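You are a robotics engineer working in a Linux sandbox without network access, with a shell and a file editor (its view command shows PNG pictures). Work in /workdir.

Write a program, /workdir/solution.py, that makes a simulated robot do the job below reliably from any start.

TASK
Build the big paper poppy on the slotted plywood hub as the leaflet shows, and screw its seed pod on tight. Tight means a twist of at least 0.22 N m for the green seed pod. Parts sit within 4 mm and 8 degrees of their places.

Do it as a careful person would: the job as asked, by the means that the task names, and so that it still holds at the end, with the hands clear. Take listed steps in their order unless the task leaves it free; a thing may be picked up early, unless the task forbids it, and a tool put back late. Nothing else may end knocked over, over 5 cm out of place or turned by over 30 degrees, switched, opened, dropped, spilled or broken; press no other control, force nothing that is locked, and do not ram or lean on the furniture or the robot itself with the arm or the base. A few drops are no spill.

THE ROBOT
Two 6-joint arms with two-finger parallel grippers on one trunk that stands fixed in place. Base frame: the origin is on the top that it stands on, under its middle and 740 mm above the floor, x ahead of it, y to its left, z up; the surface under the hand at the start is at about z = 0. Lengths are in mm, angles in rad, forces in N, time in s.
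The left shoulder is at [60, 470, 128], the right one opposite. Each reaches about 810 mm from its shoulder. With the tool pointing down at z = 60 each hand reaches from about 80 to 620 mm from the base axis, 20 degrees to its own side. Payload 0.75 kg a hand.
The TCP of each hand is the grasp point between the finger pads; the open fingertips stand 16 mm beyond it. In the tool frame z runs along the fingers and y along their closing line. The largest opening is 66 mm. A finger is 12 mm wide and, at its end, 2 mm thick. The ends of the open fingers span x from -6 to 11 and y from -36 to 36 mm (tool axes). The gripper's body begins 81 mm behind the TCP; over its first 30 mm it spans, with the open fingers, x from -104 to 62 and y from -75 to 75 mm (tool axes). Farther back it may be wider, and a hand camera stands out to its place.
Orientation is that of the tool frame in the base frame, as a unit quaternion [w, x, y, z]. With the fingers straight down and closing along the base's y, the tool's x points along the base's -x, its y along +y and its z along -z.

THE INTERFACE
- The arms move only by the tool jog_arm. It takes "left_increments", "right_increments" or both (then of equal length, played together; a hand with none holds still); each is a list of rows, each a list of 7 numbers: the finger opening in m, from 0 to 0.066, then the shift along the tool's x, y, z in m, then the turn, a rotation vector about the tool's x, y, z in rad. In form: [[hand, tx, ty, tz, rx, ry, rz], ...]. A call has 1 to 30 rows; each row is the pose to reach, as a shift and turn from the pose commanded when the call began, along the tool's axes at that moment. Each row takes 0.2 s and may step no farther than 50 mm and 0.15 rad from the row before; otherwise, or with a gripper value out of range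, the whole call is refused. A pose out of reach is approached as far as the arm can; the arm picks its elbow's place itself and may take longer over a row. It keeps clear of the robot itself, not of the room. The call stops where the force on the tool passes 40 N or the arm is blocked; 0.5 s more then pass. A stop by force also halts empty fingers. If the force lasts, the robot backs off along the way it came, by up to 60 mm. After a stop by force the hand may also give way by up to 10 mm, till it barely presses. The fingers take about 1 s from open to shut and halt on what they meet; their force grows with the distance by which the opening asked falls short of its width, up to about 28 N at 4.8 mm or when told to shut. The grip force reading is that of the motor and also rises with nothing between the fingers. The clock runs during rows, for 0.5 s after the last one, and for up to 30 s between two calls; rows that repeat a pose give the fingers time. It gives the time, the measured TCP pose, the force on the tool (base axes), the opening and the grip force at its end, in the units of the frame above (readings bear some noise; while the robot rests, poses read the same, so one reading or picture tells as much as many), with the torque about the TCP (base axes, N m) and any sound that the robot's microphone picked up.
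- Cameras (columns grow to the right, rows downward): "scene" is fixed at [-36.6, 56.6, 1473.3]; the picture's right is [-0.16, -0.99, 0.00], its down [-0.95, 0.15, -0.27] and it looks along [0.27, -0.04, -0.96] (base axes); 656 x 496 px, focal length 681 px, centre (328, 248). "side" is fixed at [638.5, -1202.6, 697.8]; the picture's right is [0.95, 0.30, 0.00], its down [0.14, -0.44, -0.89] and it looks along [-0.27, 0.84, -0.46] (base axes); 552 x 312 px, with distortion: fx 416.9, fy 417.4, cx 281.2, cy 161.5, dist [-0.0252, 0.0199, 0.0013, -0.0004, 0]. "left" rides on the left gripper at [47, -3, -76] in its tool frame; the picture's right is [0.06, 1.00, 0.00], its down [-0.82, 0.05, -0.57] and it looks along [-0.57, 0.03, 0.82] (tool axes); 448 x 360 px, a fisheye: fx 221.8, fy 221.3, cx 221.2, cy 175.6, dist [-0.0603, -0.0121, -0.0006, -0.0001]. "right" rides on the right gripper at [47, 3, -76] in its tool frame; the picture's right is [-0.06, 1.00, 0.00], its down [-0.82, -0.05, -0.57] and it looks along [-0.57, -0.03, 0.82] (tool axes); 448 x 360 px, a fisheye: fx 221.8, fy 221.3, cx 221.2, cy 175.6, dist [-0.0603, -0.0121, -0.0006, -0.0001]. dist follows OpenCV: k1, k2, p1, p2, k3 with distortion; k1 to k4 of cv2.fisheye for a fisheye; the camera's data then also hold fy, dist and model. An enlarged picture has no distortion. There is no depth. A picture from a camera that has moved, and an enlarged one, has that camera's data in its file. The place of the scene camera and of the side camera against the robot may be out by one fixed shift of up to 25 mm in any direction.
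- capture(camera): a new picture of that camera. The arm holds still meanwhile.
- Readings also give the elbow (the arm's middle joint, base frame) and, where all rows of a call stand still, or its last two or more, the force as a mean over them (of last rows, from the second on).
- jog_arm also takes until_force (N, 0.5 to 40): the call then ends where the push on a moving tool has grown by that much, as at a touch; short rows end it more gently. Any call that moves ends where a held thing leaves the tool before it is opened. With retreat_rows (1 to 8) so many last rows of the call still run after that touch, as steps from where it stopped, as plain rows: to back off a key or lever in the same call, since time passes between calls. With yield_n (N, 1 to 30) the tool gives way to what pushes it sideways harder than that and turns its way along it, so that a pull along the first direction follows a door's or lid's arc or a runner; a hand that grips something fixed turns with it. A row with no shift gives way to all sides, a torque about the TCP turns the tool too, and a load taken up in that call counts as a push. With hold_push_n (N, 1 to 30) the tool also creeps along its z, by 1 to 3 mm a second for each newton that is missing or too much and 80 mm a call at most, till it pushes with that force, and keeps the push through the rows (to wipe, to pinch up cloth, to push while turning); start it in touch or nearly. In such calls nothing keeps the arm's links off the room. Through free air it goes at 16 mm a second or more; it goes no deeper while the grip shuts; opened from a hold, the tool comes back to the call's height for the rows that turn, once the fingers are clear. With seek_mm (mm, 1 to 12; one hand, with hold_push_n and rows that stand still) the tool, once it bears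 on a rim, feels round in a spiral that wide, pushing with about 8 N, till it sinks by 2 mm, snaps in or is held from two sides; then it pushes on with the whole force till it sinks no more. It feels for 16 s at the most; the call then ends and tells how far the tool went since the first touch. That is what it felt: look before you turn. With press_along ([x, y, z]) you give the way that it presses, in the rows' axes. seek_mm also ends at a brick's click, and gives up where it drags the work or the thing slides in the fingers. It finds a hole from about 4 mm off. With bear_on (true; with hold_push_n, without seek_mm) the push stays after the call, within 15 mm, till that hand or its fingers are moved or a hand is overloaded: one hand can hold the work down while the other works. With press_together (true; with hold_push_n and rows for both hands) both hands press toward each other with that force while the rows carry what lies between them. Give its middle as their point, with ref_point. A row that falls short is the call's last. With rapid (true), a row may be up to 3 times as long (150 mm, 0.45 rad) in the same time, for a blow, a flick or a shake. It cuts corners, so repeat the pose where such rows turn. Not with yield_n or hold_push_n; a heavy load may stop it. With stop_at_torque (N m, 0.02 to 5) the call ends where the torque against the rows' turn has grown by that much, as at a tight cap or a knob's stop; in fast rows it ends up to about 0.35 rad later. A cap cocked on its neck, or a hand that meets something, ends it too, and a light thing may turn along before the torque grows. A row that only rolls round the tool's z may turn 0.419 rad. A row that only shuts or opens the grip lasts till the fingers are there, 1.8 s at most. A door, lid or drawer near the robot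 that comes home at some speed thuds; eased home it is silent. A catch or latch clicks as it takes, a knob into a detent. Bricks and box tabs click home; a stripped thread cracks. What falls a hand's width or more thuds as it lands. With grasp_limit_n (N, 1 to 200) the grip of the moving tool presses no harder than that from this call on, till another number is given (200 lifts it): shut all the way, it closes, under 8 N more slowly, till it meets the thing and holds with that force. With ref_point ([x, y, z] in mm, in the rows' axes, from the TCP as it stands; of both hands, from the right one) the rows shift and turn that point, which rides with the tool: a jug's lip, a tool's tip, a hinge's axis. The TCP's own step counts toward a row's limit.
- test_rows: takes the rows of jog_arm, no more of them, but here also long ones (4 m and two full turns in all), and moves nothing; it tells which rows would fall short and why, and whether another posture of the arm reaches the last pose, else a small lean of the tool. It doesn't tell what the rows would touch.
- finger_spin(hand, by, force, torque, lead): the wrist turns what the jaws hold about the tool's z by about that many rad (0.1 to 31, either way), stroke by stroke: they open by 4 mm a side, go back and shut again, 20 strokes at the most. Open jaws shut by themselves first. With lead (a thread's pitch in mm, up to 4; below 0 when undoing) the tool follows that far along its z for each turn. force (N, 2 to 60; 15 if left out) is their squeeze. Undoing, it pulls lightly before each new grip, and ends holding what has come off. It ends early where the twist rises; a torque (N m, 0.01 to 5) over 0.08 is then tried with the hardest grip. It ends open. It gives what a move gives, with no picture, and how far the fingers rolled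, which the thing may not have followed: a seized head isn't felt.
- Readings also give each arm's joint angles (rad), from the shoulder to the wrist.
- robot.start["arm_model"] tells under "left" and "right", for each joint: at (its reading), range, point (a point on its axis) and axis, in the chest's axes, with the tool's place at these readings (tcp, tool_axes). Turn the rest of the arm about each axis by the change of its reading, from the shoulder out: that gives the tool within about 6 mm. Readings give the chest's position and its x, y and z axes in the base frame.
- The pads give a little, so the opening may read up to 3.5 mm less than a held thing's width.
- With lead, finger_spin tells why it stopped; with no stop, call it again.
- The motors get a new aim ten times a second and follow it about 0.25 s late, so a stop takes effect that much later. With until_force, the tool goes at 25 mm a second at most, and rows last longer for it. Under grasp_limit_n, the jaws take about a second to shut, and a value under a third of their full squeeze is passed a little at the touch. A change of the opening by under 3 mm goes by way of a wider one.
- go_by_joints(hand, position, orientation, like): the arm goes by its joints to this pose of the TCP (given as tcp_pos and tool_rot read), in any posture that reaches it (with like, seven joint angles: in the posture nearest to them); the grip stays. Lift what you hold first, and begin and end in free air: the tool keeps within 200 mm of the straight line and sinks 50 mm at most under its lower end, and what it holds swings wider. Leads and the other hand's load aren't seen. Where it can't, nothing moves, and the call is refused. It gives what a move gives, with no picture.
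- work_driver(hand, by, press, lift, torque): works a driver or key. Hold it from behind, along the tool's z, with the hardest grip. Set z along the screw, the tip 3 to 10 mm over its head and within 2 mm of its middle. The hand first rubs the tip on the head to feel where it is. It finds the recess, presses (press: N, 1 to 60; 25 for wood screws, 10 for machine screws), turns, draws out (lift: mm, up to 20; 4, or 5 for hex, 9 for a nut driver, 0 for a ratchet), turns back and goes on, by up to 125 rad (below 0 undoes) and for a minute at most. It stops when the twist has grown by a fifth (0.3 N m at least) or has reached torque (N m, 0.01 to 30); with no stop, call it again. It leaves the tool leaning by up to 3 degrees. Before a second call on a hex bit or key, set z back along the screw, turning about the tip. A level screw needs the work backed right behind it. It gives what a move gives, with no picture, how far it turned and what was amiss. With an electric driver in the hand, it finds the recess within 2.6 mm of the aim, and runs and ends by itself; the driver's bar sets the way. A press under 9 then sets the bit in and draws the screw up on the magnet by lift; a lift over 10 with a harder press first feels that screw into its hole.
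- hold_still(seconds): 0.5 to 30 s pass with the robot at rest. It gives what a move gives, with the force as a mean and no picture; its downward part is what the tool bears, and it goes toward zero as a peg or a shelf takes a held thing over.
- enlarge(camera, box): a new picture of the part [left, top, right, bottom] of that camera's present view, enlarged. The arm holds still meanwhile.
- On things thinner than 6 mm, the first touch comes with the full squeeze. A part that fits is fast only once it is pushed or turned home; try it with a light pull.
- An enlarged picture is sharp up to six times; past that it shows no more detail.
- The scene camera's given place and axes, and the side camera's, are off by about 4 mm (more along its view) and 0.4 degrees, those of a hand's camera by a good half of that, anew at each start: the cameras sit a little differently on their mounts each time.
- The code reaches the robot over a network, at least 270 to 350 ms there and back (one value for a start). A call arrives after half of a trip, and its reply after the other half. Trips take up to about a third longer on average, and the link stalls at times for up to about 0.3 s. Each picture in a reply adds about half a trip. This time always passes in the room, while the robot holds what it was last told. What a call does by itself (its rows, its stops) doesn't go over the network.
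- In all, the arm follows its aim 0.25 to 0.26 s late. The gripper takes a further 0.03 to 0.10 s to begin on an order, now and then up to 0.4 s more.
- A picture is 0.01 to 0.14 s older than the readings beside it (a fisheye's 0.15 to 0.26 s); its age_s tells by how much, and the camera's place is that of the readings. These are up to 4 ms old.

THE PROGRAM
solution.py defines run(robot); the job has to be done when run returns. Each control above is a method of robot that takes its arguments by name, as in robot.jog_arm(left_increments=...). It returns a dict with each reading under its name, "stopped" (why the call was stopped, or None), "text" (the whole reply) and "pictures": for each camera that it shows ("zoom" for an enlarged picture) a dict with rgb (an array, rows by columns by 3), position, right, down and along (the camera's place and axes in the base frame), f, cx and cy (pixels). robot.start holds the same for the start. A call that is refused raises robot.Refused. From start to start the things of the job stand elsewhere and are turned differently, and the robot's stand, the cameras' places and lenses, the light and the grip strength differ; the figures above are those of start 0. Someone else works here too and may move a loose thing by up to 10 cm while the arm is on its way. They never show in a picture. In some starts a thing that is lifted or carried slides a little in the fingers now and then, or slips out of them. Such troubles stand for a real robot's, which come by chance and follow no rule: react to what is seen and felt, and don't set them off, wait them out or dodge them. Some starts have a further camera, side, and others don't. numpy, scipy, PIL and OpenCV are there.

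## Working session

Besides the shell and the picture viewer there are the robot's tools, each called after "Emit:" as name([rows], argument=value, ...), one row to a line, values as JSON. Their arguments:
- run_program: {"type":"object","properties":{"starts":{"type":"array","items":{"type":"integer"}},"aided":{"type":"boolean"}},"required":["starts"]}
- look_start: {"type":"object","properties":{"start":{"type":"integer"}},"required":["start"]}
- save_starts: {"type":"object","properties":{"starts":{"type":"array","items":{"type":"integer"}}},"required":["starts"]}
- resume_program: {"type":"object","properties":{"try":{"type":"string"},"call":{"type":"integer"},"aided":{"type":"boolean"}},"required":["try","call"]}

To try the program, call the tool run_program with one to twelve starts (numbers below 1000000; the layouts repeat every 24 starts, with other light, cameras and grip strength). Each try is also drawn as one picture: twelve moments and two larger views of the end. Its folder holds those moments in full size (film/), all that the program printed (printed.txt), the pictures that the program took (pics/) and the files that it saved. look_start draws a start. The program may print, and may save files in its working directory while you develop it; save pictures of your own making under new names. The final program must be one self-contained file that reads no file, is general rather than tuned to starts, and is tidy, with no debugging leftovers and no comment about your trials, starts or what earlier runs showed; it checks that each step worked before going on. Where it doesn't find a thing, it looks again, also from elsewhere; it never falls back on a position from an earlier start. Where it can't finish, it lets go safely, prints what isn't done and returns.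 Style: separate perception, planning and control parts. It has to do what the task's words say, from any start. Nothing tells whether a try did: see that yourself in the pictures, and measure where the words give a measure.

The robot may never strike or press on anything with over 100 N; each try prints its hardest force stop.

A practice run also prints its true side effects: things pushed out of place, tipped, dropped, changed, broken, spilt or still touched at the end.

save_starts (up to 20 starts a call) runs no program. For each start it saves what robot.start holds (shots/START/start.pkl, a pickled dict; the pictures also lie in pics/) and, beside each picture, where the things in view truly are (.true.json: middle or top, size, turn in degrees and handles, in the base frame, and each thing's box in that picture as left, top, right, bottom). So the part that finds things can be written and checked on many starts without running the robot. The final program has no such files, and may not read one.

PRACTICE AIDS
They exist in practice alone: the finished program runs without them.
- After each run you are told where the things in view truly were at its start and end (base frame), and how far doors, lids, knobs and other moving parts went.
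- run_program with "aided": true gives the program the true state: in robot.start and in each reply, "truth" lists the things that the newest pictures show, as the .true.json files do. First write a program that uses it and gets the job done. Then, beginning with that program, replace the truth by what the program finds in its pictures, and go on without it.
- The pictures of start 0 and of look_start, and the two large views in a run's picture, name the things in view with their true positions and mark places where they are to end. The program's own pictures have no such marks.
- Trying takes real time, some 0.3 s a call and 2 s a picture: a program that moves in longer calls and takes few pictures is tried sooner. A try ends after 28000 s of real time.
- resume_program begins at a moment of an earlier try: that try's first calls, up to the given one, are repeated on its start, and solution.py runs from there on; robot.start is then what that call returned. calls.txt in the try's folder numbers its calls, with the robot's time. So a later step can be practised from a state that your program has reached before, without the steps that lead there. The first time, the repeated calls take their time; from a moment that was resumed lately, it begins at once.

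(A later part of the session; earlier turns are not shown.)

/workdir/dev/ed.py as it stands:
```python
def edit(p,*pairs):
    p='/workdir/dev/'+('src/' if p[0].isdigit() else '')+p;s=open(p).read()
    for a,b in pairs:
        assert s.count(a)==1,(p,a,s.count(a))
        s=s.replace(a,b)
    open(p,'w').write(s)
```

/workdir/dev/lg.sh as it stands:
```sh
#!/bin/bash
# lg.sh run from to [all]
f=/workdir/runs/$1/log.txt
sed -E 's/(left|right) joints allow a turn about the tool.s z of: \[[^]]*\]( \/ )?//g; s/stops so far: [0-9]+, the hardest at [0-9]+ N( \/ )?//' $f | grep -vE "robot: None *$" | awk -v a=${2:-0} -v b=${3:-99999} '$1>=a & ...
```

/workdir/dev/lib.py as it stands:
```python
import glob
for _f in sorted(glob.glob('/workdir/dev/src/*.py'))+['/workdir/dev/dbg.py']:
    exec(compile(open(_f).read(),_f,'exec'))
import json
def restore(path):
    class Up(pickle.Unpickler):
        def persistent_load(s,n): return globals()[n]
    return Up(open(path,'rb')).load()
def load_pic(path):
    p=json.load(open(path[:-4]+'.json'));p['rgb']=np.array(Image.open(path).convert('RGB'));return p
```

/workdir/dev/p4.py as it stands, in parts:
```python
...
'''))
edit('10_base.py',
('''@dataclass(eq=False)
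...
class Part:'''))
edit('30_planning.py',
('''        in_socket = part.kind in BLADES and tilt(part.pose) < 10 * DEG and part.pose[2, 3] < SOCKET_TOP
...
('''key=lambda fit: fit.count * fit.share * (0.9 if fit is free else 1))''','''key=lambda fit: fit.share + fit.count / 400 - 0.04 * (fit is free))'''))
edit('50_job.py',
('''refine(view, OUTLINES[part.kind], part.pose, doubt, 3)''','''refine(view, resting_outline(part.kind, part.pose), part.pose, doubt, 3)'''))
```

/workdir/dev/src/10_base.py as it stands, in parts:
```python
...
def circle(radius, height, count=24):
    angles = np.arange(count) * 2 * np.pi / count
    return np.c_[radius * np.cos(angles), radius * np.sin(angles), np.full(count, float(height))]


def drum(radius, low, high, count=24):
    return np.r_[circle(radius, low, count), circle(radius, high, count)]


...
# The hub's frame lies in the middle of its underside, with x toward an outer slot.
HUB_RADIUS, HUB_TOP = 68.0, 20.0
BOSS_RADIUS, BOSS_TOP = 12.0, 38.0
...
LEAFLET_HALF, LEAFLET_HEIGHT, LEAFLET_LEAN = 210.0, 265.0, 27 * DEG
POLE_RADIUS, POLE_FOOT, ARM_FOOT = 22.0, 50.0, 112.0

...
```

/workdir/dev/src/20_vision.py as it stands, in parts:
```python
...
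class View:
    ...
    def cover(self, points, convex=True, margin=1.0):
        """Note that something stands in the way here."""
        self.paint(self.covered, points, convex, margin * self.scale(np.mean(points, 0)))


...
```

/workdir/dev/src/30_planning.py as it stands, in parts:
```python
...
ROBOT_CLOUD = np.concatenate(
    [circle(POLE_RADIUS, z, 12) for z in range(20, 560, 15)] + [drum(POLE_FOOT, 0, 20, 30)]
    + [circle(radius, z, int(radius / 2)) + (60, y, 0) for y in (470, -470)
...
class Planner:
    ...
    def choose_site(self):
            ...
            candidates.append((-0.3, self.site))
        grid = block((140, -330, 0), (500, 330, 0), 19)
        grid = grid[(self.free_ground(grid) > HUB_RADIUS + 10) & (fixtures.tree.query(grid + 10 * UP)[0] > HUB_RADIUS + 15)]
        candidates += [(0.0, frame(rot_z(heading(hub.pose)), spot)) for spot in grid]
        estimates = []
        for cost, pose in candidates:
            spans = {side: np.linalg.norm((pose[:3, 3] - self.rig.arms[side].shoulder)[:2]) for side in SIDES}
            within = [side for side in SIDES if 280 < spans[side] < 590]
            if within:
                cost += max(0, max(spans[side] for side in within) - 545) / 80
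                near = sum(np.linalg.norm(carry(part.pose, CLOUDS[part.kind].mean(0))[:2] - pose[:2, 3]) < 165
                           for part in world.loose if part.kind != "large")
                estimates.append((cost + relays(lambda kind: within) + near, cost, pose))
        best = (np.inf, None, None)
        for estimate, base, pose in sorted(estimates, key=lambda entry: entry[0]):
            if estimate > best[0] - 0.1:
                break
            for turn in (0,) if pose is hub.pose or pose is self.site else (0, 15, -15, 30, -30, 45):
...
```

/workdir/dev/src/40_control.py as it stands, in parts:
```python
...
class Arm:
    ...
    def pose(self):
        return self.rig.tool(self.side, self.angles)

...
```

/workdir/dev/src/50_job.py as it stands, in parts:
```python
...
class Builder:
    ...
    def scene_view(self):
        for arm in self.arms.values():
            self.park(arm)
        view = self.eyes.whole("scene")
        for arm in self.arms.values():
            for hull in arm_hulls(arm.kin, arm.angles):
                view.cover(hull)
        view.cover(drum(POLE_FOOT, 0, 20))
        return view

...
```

View /workdir/v/out.png

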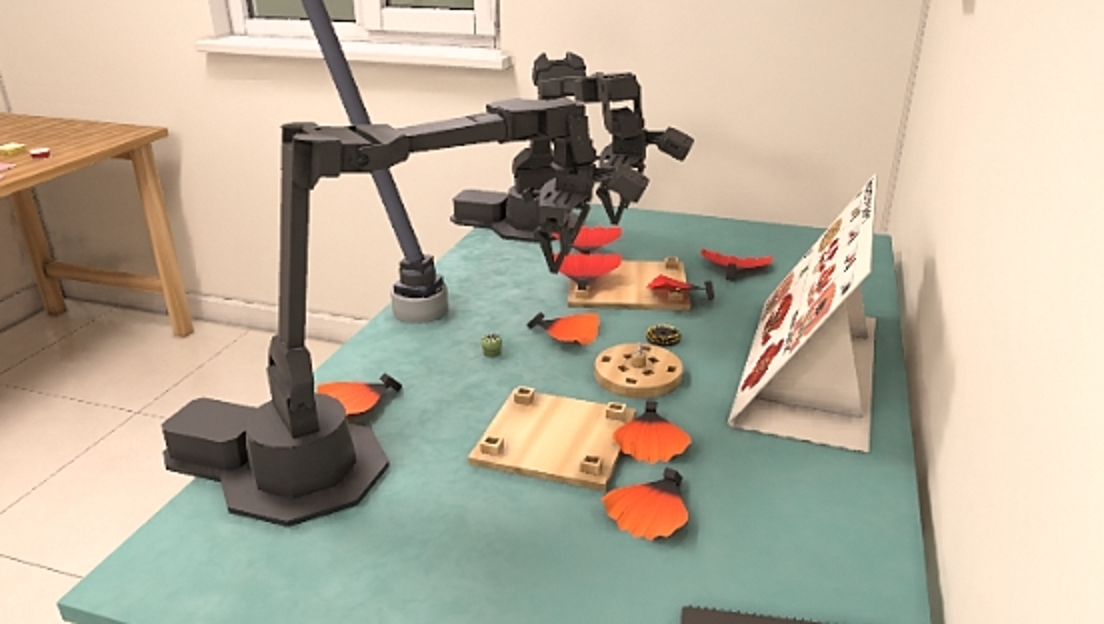

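```bash
cd /workdir/dev; cat > /tmp/e.py <<'E'
from ed import edit
edit('10_base.py',("POLE_RADIUS, POLE_FOOT, ARM_FOOT = 22.0, 50.0, 112.0","POLE_RADIUS, POLE_FOOT, ARM_FOOT = 22.0, 52.0, 112.0"),
 ("HUB_RADIUS, HUB_TOP = 68.0, 20.0","HUB_RADIUS, HUB_TOP, FLOWER_RADIUS = 68.0, 20.0, 166.0"))
edit('30_planning.py',("[circle(POLE_RADIUS, z, 12) for z in range(20, 560, 15)] + [drum(POLE_FOOT, 0, 20, 30)]",
 "[circle(POLE_FOOT if z < 55 else 40 if z < 125 else POLE_RADIUS, z, 30 if z < 125 else 12) for z in range(0, 560, 13)]"),
 ("            if within:\n","            if within and np.linalg.norm(pose[:2, 3]) > POLE_FOOT + FLOWER_RADIUS + (14 if pose is hub.pose else 24):\n"))
edit('50_job.py',("view.cover(drum(POLE_FOOT, 0, 20))","view.cover(drum(POLE_FOOT, 0, 50))"))
E
PYTHONPATH=. python3 /tmp/e.py; (timeout 550 python3 study.py $(seq 0 11) > /tmp/s1.txt & timeout 550 python3 study.py $(seq 12 23) > /tmp/s2.txt; wait); cat /tmp/s1.txt /tmp/s2.txt
```

```text
0 13 t2/10 l:r>(96,88)0.4 r:s>(136,-162)0.4 r:h>(329,-9)0.1 L6 L0 L2 L4 R5 R1 R7(2.6) R3 Lr Rp
1 12 t6/14 l:s>(155,162)2.0 r:h>(310,-9)0.1 L2 L4 L0 L6 L1 R5 R3 R7 Rr Rp
2 13 t6/11 l:s>(157,167)0.8 l:h>(272,9)0.1 L0 L4 L6 L2 L7 R1 R5 r:s>(136,-162)1.1 R3 Lr Rp
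3 13 t1/9 r:p>(386,-226)0.1 l:r>(77,108)0.2 r:h>(234,-66)0.1 R2 L6(1.3) L0(1.1) L4 R5 R1 R3(1.6) R7 Lr Rp
4 12 t5/9 l:l>(171,213)0.2 l:h>(253,9)0.1 L6 L2 L4 L0 R3 R5 R1 R7 Lr Rp
5 13 t2/11 l:p>(77,-88)0.1 l:r>(19,128)0.2 r:h>(272,-28)0.4 L2 L0 L6 L4 R1 R7(1.2) R3 R5 Lr Lp
6 13 t2/9 r:p>(135,-88)0.2 r:h>(348,-9)0.1 L2 L0 L6 L4 R7 R3 R1(1.5) r:s>(193,-172)1.3 R5 Lr Lp
7 13 t5/9 l:r>(193,285)0.2 l:h>(272,47)0.1 L2 L4 r:s>(177,-147)0.9 L0 L6(1.4) R3 R7 R5 R1 Lr Rp
8 18 t2/15 l:r>(96,265)0.3 r:p>(405,-187)0.4 l:h>(253,66)0.1 l:h>(253,66)0.1 l:h>(253,66)0.1 l:h>(253,66)0.1 l:h>(253,66)0.1 r:s>(78,-243)0.8 L6 L2 L0 L4 R3 R1 R5 R7(1.1) Lr Rp
9 13 t2/9 r:h>(424,-141)0.1 R2(1.1) R0 l:l>(184,63)0.8 R6 l:l>(86,63)1.8 R4(1.2) R1 R7 R5 R3 Rr Rp
10 12 t4/8 r:s>(136,-162)0.4 l:h>(253,28)0.1 L0 L6 L2 L4 R7 R5 R3 R1 Lr Lp
11 14 t4/17 l:h>(424,141)0.1 L2 L0 L6 L4(1.6) L1(1.9) r:s>(211,-389)0.7 l:h>(158,-198)3.2 R5 l:p>(115,9)0.1 R7 R3 Rr Rp
12 15 t2/12 l:h>(367,141)0.1 L6 L0 L2 l:s>(148,194)1.0 L4 L5 L1 l:r>(154,265)0.4 l:h>(234,66)0.1 R3 r:s>(116,-162)0.6 R7 Lr Rp
13 13 t2/10 l:r>(135,147)0.2 r:h>(348,9)0.3 L0 L2 L6 L4 R1 R3 R7 r:s>(509,-145)1.0 R5 Lr Rp
14 15 t2/10 l:r>(77,147)0.2 r:h>(253,-28)0.1 L6 L2 L0 l:p>(463,68)0.3 L4 R7 R5 r:s>(116,-221)1.3 R3 r:s>(97,-181)7.0 R1 Lr Lp
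15 14 t3/10 r:r>(77,-128)0.2 l:h>(234,66)0.1 L2 L6 L0 l:l>(96,246)0.8 L4 R7 R5(2.1) R1 l:s>(119,246)2.8 L3 Rr Rp(2.3)
16 16 t2/13 l:p>(19,167)0.2 r:r>(482,-88)0.4 l:h>(253,66)0.1 L6 L2(1.1) l:l>(502,311)0.8 L4 l:l>(77,355)8.7 L0(3.2) R1 l:h>(253,66)0.1 L5 R7 R3(2.1) Rr Lp
17 13 t1/7 l:p>(193,128)0.8 l:s>(116,113)0.5 L0 L6 L4 l:l>(446,390)7.6 L2 R5 L3 R7 R1(1.3) Lr Lp
18 14 t3/9 r:s>(36,203)0.6 r:s>(119,-226)1.1 r:r>(193,-305)0.3 r:h>(234,-66)0.1 L2 L6 L0 L4 R3 L1 R5 R7(1.1) Rr Rp
19 14 t3/11 l:r>(135,285)0.4 r:p>(96,-108)0.3 l:h>(253,66)0.1 L0 L4 L6 L2 L1 R7 R3 r:s>(456,-66)1.3 R5(1.1) Lr Lp
20 15 t1/8 l:r>(19,187)0.2 r:s>(157,-147)0.9 l:h>(234,66)0.1 L6(1.1) L4 L2 l:l>(263,503)1.2 L0 R7 R5 R1 r:s>(157,-147)2.8 R3 Lr Rp
21 13 t2/7 l:r>(115,206)0.2 r:p>(154,-206)0.2 l:h>(253,9)0.3 L6 L0 L2 L4 R3(1.3) R7(1.2) R5 R1 Lr Rp
22 16 t4/18 l:r>(77,147)0.1 l:h>(272,47)0.1 l:h>(272,47)0.1 L6 r:s>(116,-162)0.4 l:h>(253,28)0.1 L0 L4 L2 R1 l:r>(482,88)0.3 R7 R3 R5(1.1) Lr Rp
23 14 t1/8 l:r>(115,246)0.1 r:s>(155,-162)0.4 l:p>(38,187)0.2 l:h>(234,66)0.1 L4 L0 L6 L2 R7 R3 R5 R1 Lr Lp
```

```bash
cd /workdir/dev; cat m.py; ./lg.sh 035_start16 1000 2500 all | tail -60; ls /workdir/runs/035_start16/*.pkl | tail
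```

```text
#!/usr/bin/env python3
"""montage: m.py out cols scale files..."""
import sys
from PIL import Image, ImageDraw
out,cols,sc=sys.argv[1],int(sys.argv[2]),float(sys.argv[3])
ims=[Image.open(n).convert('RGB') for n in sys.argv[4:]]
ims=[i.resize((int(i.size[0]*sc),int(i.size[1]*sc)),Image.LANCZOS) for i in ims]
w=max(i.size[0] for i in ims);h=max(i.size[1] for i in ims)
W=Image.new('RGB',(w*cols,h*((len(ims)+cols-1)//cols)))
for j,i in enumerate(ims):
    ImageDraw.Draw(i).text((3,3),sys.argv[4+j].split('/')[-1][:-4],fill=(255,255,0))
    W.paste(i,((j%cols)*w,(j//cols)*h))
W.save('/workdir/v/'+out+'.png')
1922 STEP call 966 fitted ['0', '1', '2', '3', '4', '5', '6', '7', 'ring']
1930 SURVEY 57 missing ['pod'] hub [217.8 63.1 -0.8 | yaw 52.4 tilt 0.0]
1938 SURVEY 58 missing ['pod'] hub [217.8 63.1 -0.8 | yaw 52.4 tilt 0.0]
1952 SURVEY 59 missing ['pod'] hub [217.8 63.1 -0.8 | yaw 52.4 tilt 0.0]
1966 SURVEY 60 missing ['pod'] hub [217.8 63.1 -0.8 | yaw 52.4 tilt 0.0]
1981 SURVEY 61 missing ['pod'] hub [217.8 63.1 -0.8 | yaw 52.4 tilt 0.0]
1993 SURVEY 62 missing ['pod'] hub [217.8 63.1 -0.8 | yaw 52.4 tilt 0.0]
2003 SURVEY 63 missing ['pod'] hub [217.8 63.1 -0.8 | yaw 52.4 tilt 0.0]
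2014 SURVEY 64 missing ['pod'] hub [217.8 63.1 -0.8 | yaw 52.4 tilt 0.0]
2027 SURVEY 65 missing ['pod'] hub [217.8 63.1 -0.8 | yaw 52.4 tilt 0.0]
2037 SURVEY 66 missing ['pod'] hub [217.8 63.1 -0.8 | yaw 52.4 tilt 0.0]
2044 SURVEY 67 missing ['pod'] hub [217.8 63.1 -0.8 | yaw 52.4 tilt 0.0]
2056 SURVEY 68 missing ['pod'] hub [217.8 63.1 -0.8 | yaw 52.4 tilt 0.0]
2072 SURVEY 69 missing ['pod'] hub [217.8 63.1 -0.8 | yaw 52.4 tilt 0.0]
2072 PLAN None
2072 PRINT Setback: no arm can get on from here.
2072 STEP call 1021 fitted ['0', '1', '2', '3', '4', '5', '6', '7', 'ring']
2080 SURVEY 70 missing ['pod'] hub [217.8 63.1 -0.8 | yaw 52.4 tilt 0.0]
2088 SURVEY 71 missing ['pod'] hub [217.8 63.1 -0.8 | yaw 52.4 tilt 0.0]
2102 SURVEY 72 missing ['pod'] hub [217.8 63.1 -0.8 | yaw 52.4 tilt 0.0]
2116 SURVEY 73 missing ['pod'] hub [217.8 63.1 -0.8 | yaw 52.4 tilt 0.0]
2131 SURVEY 74 missing ['pod'] hub [217.8 63.1 -0.8 | yaw 52.4 tilt 0.0]
2143 SURVEY 75 missing ['pod'] hub [217.8 63.1 -0.8 | yaw 52.4 tilt 0.0]
2153 SURVEY 76 missing ['pod'] hub [217.8 63.1 -0.8 | yaw 52.4 tilt 0.0]
2164 SURVEY 77 missing ['pod'] hub [217.8 63.1 -0.8 | yaw 52.4 tilt 0.0]
2177 SURVEY 78 missing ['pod'] hub [217.8 63.1 -0.8 | yaw 52.4 tilt 0.0]
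2187 SURVEY 79 missing ['pod'] hub [217.8 63.1 -0.8 | yaw 52.4 tilt 0.0]
2194 SURVEY 80 missing ['pod'] hub [217.8 63.1 -0.8 | yaw 52.4 tilt 0.0]
2206 SURVEY 81 missing ['pod'] hub [217.8 63.1 -0.8 | yaw 52.4 tilt 0.0]
2222 SURVEY 82 missing ['pod'] hub [217.8 63.1 -0.8 | yaw 52.4 tilt 0.0]
2222 PLAN None
2222 PRINT Setback: no arm can get on from here.
2222 STEP call 1076 fitted ['0', '1', '2', '3', '4', '5', '6', '7', 'ring']
2231 SURVEY 83 missing ['pod'] hub [217.8 63.1 -0.8 | yaw 52.4 tilt 0.0]
2238 SURVEY 84 missing ['pod'] hub [217.8 63.1 -0.8 | yaw 52.4 tilt 0.0]
2252 SURVEY 85 missing ['pod'] hub [217.8 63.1 -0.8 | yaw 52.4 tilt 0.0]
2266 SURVEY 86 missing ['pod'] hub [217.8 63.1 -0.8 | yaw 52.4 tilt 0.0]
2281 SURVEY 87 missing ['pod'] hub [217.8 63.1 -0.8 | yaw 52.4 tilt 0.0]
2293 SURVEY 88 missing ['pod'] hub [217.8 63.1 -0.8 | yaw 52.4 tilt 0.0]
2302 SURVEY 89 missing ['pod'] hub [217.8 63.1 -0.8 | yaw 52.4 tilt 0.0]
2314 SURVEY 90 missing ['pod'] hub [217.8 63.1 -0.8 | yaw 52.4 tilt 0.0]
2326 SURVEY 91 missing ['pod'] hub [217.8 63.1 -0.8 | yaw 52.4 tilt 0.0]
2336 SURVEY 92 missing ['pod'] hub [217.8 63.1 -0.8 | yaw 52.4 tilt 0.0]
2344 SURVEY 93 missing ['pod'] hub [217.8 63.1 -0.8 | yaw 52.4 tilt 0.0]
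2356 SURVEY 94 missing ['pod'] hub [217.8 63.1 -0.8 | yaw 52.4 tilt 0.0]
2371 SURVEY 95 missing ['pod'] hub [217.8 63.1 -0.8 | yaw 52.4 tilt 0.0]
2371 PLAN None
2371 PRINT Setback: no arm can get on from here.
2371 STEP call 1131 fitted ['0', '1', '2', '3', '4', '5', '6', '7', 'ring']
2380 SURVEY 96 missing ['pod'] hub [217.8 63.1 -0.8 | yaw 52.4 tilt 0.0]
2387 SURVEY 97 missing ['pod'] hub [217.8 63.1 -0.8 | yaw 52.4 tilt 0.0]
2402 SURVEY 98 missing ['pod'] hub [217.8 63.1 -0.8 | yaw 52.4 tilt 0.0]
2416 SURVEY 99 missing ['pod'] hub [217.8 63.1 -0.8 | yaw 52.4 tilt 0.0]
2430 SURVEY 100 missing ['pod'] hub [217.8 63.1 -0.8 | yaw 52.4 tilt 0.0]
2443 SURVEY 101 missing ['pod'] hub [217.8 63.1 -0.8 | yaw 52.4 tilt 0.0]
2452 SURVEY 102 missing ['pod'] hub [217.8 63.1 -0.8 | yaw 52.4 tilt 0.0]
2464 SURVEY 103 missing ['pod'] hub [217.8 63.1 -0.8 | yaw 52.4 tilt 0.0]
2476 SURVEY 104 missing ['pod'] hub [217.8 63.1 -0.8 | yaw 52.4 tilt 0.0]
2486 SURVEY 105 missing ['pod'] hub [217.8 63.1 -0.8 | yaw 52.4 tilt 0.0]
2494 SURVEY 106 missing ['pod'] hub [217.8 63.1 -0.8 | yaw 52.4 tilt 0.0]
/workdir/runs/035_start16/state0761.pkl
/workdir/runs/035_start16/state0802.pkl
/workdir/runs/035_start16/state0856.pkl
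/workdir/runs/035_start16/state0911.pkl
/workdir/runs/035_start16/state0966.pkl
/workdir/runs/035_start16/state1021.pkl
/workdir/runs/035_start16/state1076.pkl
/workdir/runs/035_start16/state1131.pkl
/workdir/runs/035_start16/state1186.pkl
/workdir/runs/035_start16/state1241.pkl
```

```bash
cd /workdir/dev; ./lg.sh 035_start16 1380 1640 all | grep -v SURVEY | tail -32; ls /workdir/runs/035_start16/pics | tail -3; cat src/26_rig.py | sed -n 1,50p
```

```text
1436     f136_held (-0.7 -0.7 0.0 deg, -5.06 0.53 -0.31 mm)
1436   grip True (-0.7 -0.7 0.0 deg, -6.25 0.52 1.41 mm) T[212.0 65.0 83.0 | yaw 62.0 tilt 0.0] [221.7 67.9 81.1 | yaw -127.8 tilt 1.2]
1436     f137_sight_flower sh0.90/118 [218.1 63.7 -0.4 | yaw 52.0 tilt 0.1] d (-0.0 -0.1 0.0 deg, 0.12 0.48 -0.12 mm)
1436   offset [-0.2 -1.7 32. ] kin [-5.5  0.3 31.6]
1440   close_in [0.2, 0.4, 0.5]
1440     f138_sight_flower sh0.84/108 [217.9 63.7 -1.1 | yaw 52.0 tilt 0.1] d (-0.0 -0.1 -0.0 deg, -0.11 0.12 -0.64 mm)
1440   offset [ 4.7 -2.  15.6] kin [-0.5  0.  15.1]
1443   close_in [0.1, 0.0, -0.1]
1443     f139_sight_flower sh0.87/117 [218.1 63.4 -1.0 | yaw 52.0 tilt 0.1] d (-0.1 -0.1 0.0 deg, -0.16 -0.29 0.06 mm)
1443   offset [ 5.2 -2.  14.5] kin [-0.2 -0.3 13.8]
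1455   close_in [-0.3, -0.6, -0.3] [-0.2, 0.8, -3.0] [-0.6, -0.3, 2.0] [0.5, -0.5, 0.9] [-0.1, 0.1, 0.1]
1455     f140_sight_flower sh0.86/116 [217.9 63.6 -0.9 | yaw 52.1 tilt 0.2] d (-0.0 -0.2 0.0 deg, 0.06 0.28 0.09 mm)
1455   offset [ 5.4 -1.9 14.7] kin [ 0.   0.1 14. ]
1457   sink [1.3 0.8 7.8] [-2.2  1.2 11.1]
1457   let go [1.3 0.8 7.8] [-2.2  1.2 11.1]
1461     f141_sight_flower sh0.76/140 [218.1 63.5 -0.7 | yaw 52.1 tilt 0.1] d (0.0 -0.1 0.0 deg, 0.04 -0.20 0.21 mm)
1461     f142_sight_fitted sh0.08/6 [218.0 63.5 60.3 | yaw 52.1 tilt 0.0] d (0.0 -0.0 0.0 deg, -0.07 -0.03 2.75 mm)
1461   confirm pod None T[178.0 38.0 37.0 | yaw -160.0 tilt 0.0]
1463     f143_sight_flower sh0.67/117 [218.3 63.6 -0.2 | yaw 52.2 tilt 0.1] d (-0.0 -0.1 0.1 deg, 0.23 -0.19 0.55 mm)
1463     f144_sight_fitted sh0.12/9 [218.9 63.6 56.2 | yaw 52.2 tilt 0.2] d (0.2 0.1 -0.0 deg, 0.31 -0.40 -1.93 mm)
1463   confirm pod None T[178.0 38.0 37.0 | yaw -160.0 tilt 0.0]
1467     f145_sight_flower sh0.73/124 [219.2 63.5 -0.1 | yaw 52.0 tilt 0.2] d (-0.2 -0.1 -0.2 deg, 0.44 -0.74 0.10 mm)
1467     f146_sight_fitted sh0.14/10 [219.0 63.8 70.6 | yaw 52.0 tilt 0.2] d (-0.2 0.0 -0.0 deg, 0.08 0.37 12.41 mm)
1467   confirm pod None T[178.0 38.0 37.0 | yaw -160.0 tilt 0.0]
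1472     f147_sight_flower sh0.69/123 [217.8 63.1 -0.8 | yaw 52.4 tilt 0.1] d (0.1 -0.0 0.4 deg, -1.13 0.86 -0.74 mm)
1472     f148_sight_fitted sh0.12/9 [217.4 63.1 58.9 | yaw 52.4 tilt 0.2] d (-0.1 -0.2 0.0 deg, -0.30 0.30 1.44 mm)
1472   confirm pod None T[178.0 38.0 37.0 | yaw -160.0 tilt 0.0]
1472 PRINT Setback: the seed pod doesn't sit right.
1472 STEP call 802 fitted ['0', '1', '2', '3', '4', '5', '6', '7', 'ring']
1622 PLAN None
1622 PRINT Setback: no arm can get on from here.
1622 STEP call 856 fitted ['0', '1', '2', '3', '4', '5', '6', '7', 'ring']
992_left.png
996_right.json
996_right.png


class Rig:
    """What the readings leave out: each joint's zero error and each camera's error on its mount."""

    JOINT_DOUBT = np.array([1.5, 1.0, 1.0, 3.0, 2.0, 4.0]) * DEG
    MOUNT_DOUBT = np.array([0.25 * DEG] * 3 + [2.2, 2.2, 4.0])
    SIGHT_DOUBT = np.array([0.15 * DEG] * 3 + [0.4] * 3)

    def __init__(self, start):
        chest = np.array(start["chest position"], float)
        self.arms = {side: Kinematics(start["arm_model"][side], chest) for side in SIDES}
        tools = {side: self.arms[side].forward(six_angles(start["arm_model"][side]["at"], side)) for side in SIDES}
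        self.mounts = {side: inverse(tools[side]) @ camera_pose(start["pictures"][side]) for side in SIDES}
        self.joint_errors = {side: np.zeros(6) for side in SIDES}
        self.mount_errors = {side: np.zeros(6) for side in SIDES}
        self.scene_shift = np.zeros(3)
        self.gains = {camera: white_balance(picture) for camera, picture in start["pictures"].items()}
        self.sightings, self.fingertips = [], {}
        for side in SIDES:
            self.sight_fingertips(side, start["pictures"][side], start[side + "_opening"])

    def sight_fingertips(self, side, picture, opening):
        """Find a camera's error on its mount from where the fingertips are in its picture."""
        view = View(picture, self.mounts[side], self.gains[side])
        fit = align(view, fingertip_outline(opening), np.eye(4), [0.2 * DEG] * 3 + [4, 3, 5], (8, 6, 4, 3, 2, 1, 0.5, 0.5))
        if fit.share > 0.8:
            self.fingertips[side] = inverse(view.pose) @ fit.pose
            self.mount_errors[side] = difference(self.mounts[side], inverse(self.fingertips[side]))

    def read_angles(self, side, reply):
        """An arm's joint readings, trimmed by the reading of the TCP, which is the finer one."""
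        angles, forward = six_angles(reply[side + "_joint angles"], side), self.arms[side].forward
        here = forward(angles)[:3, 3]
        rates = np.array([forward(angles + step)[:3, 3] - here for step in np.eye(6) / 1000]).T * 1000
        return angles + rates.T @ np.linalg.solve(rates @ rates.T + 150 ** 2 * np.eye(3), reply[side + "_tcp_pos"] - here)

    def tool(self, side, angles):
        """Where the tool truly is when the joints read these angles."""
        return self.arms[side].forward(angles + self.joint_errors[side])

    def angles_for(self, side, pose):
        """What the joints read when the tool is truly at this pose."""
        return self.arms[side].backward(pose) - self.joint_errors[side]

    def mount(self, side):
        return self.mounts[side] @ nudge(self.mount_errors[side])

    def view(self, camera, picture):
        if camera not in SIDES:
```

```bash
cd /workdir/runs/035_start16; ls pics/*.png | sed 's/pics\///' | sort -n | awk -F_ '$1>785 && $1<806' | tr '\n' ' '; python3 /workdir/dev/m.py out 3 0.6 f138*.jpg f142*.jpg f144*.jpg f146*.jpg f148*.jpg $(ls /workdir/runs/037_start18/f*sight_loose.jpg | tail -1)
```

```text
788_zoom.png 790_zoom.png 801_zoom.png 802_zoom.png 
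```

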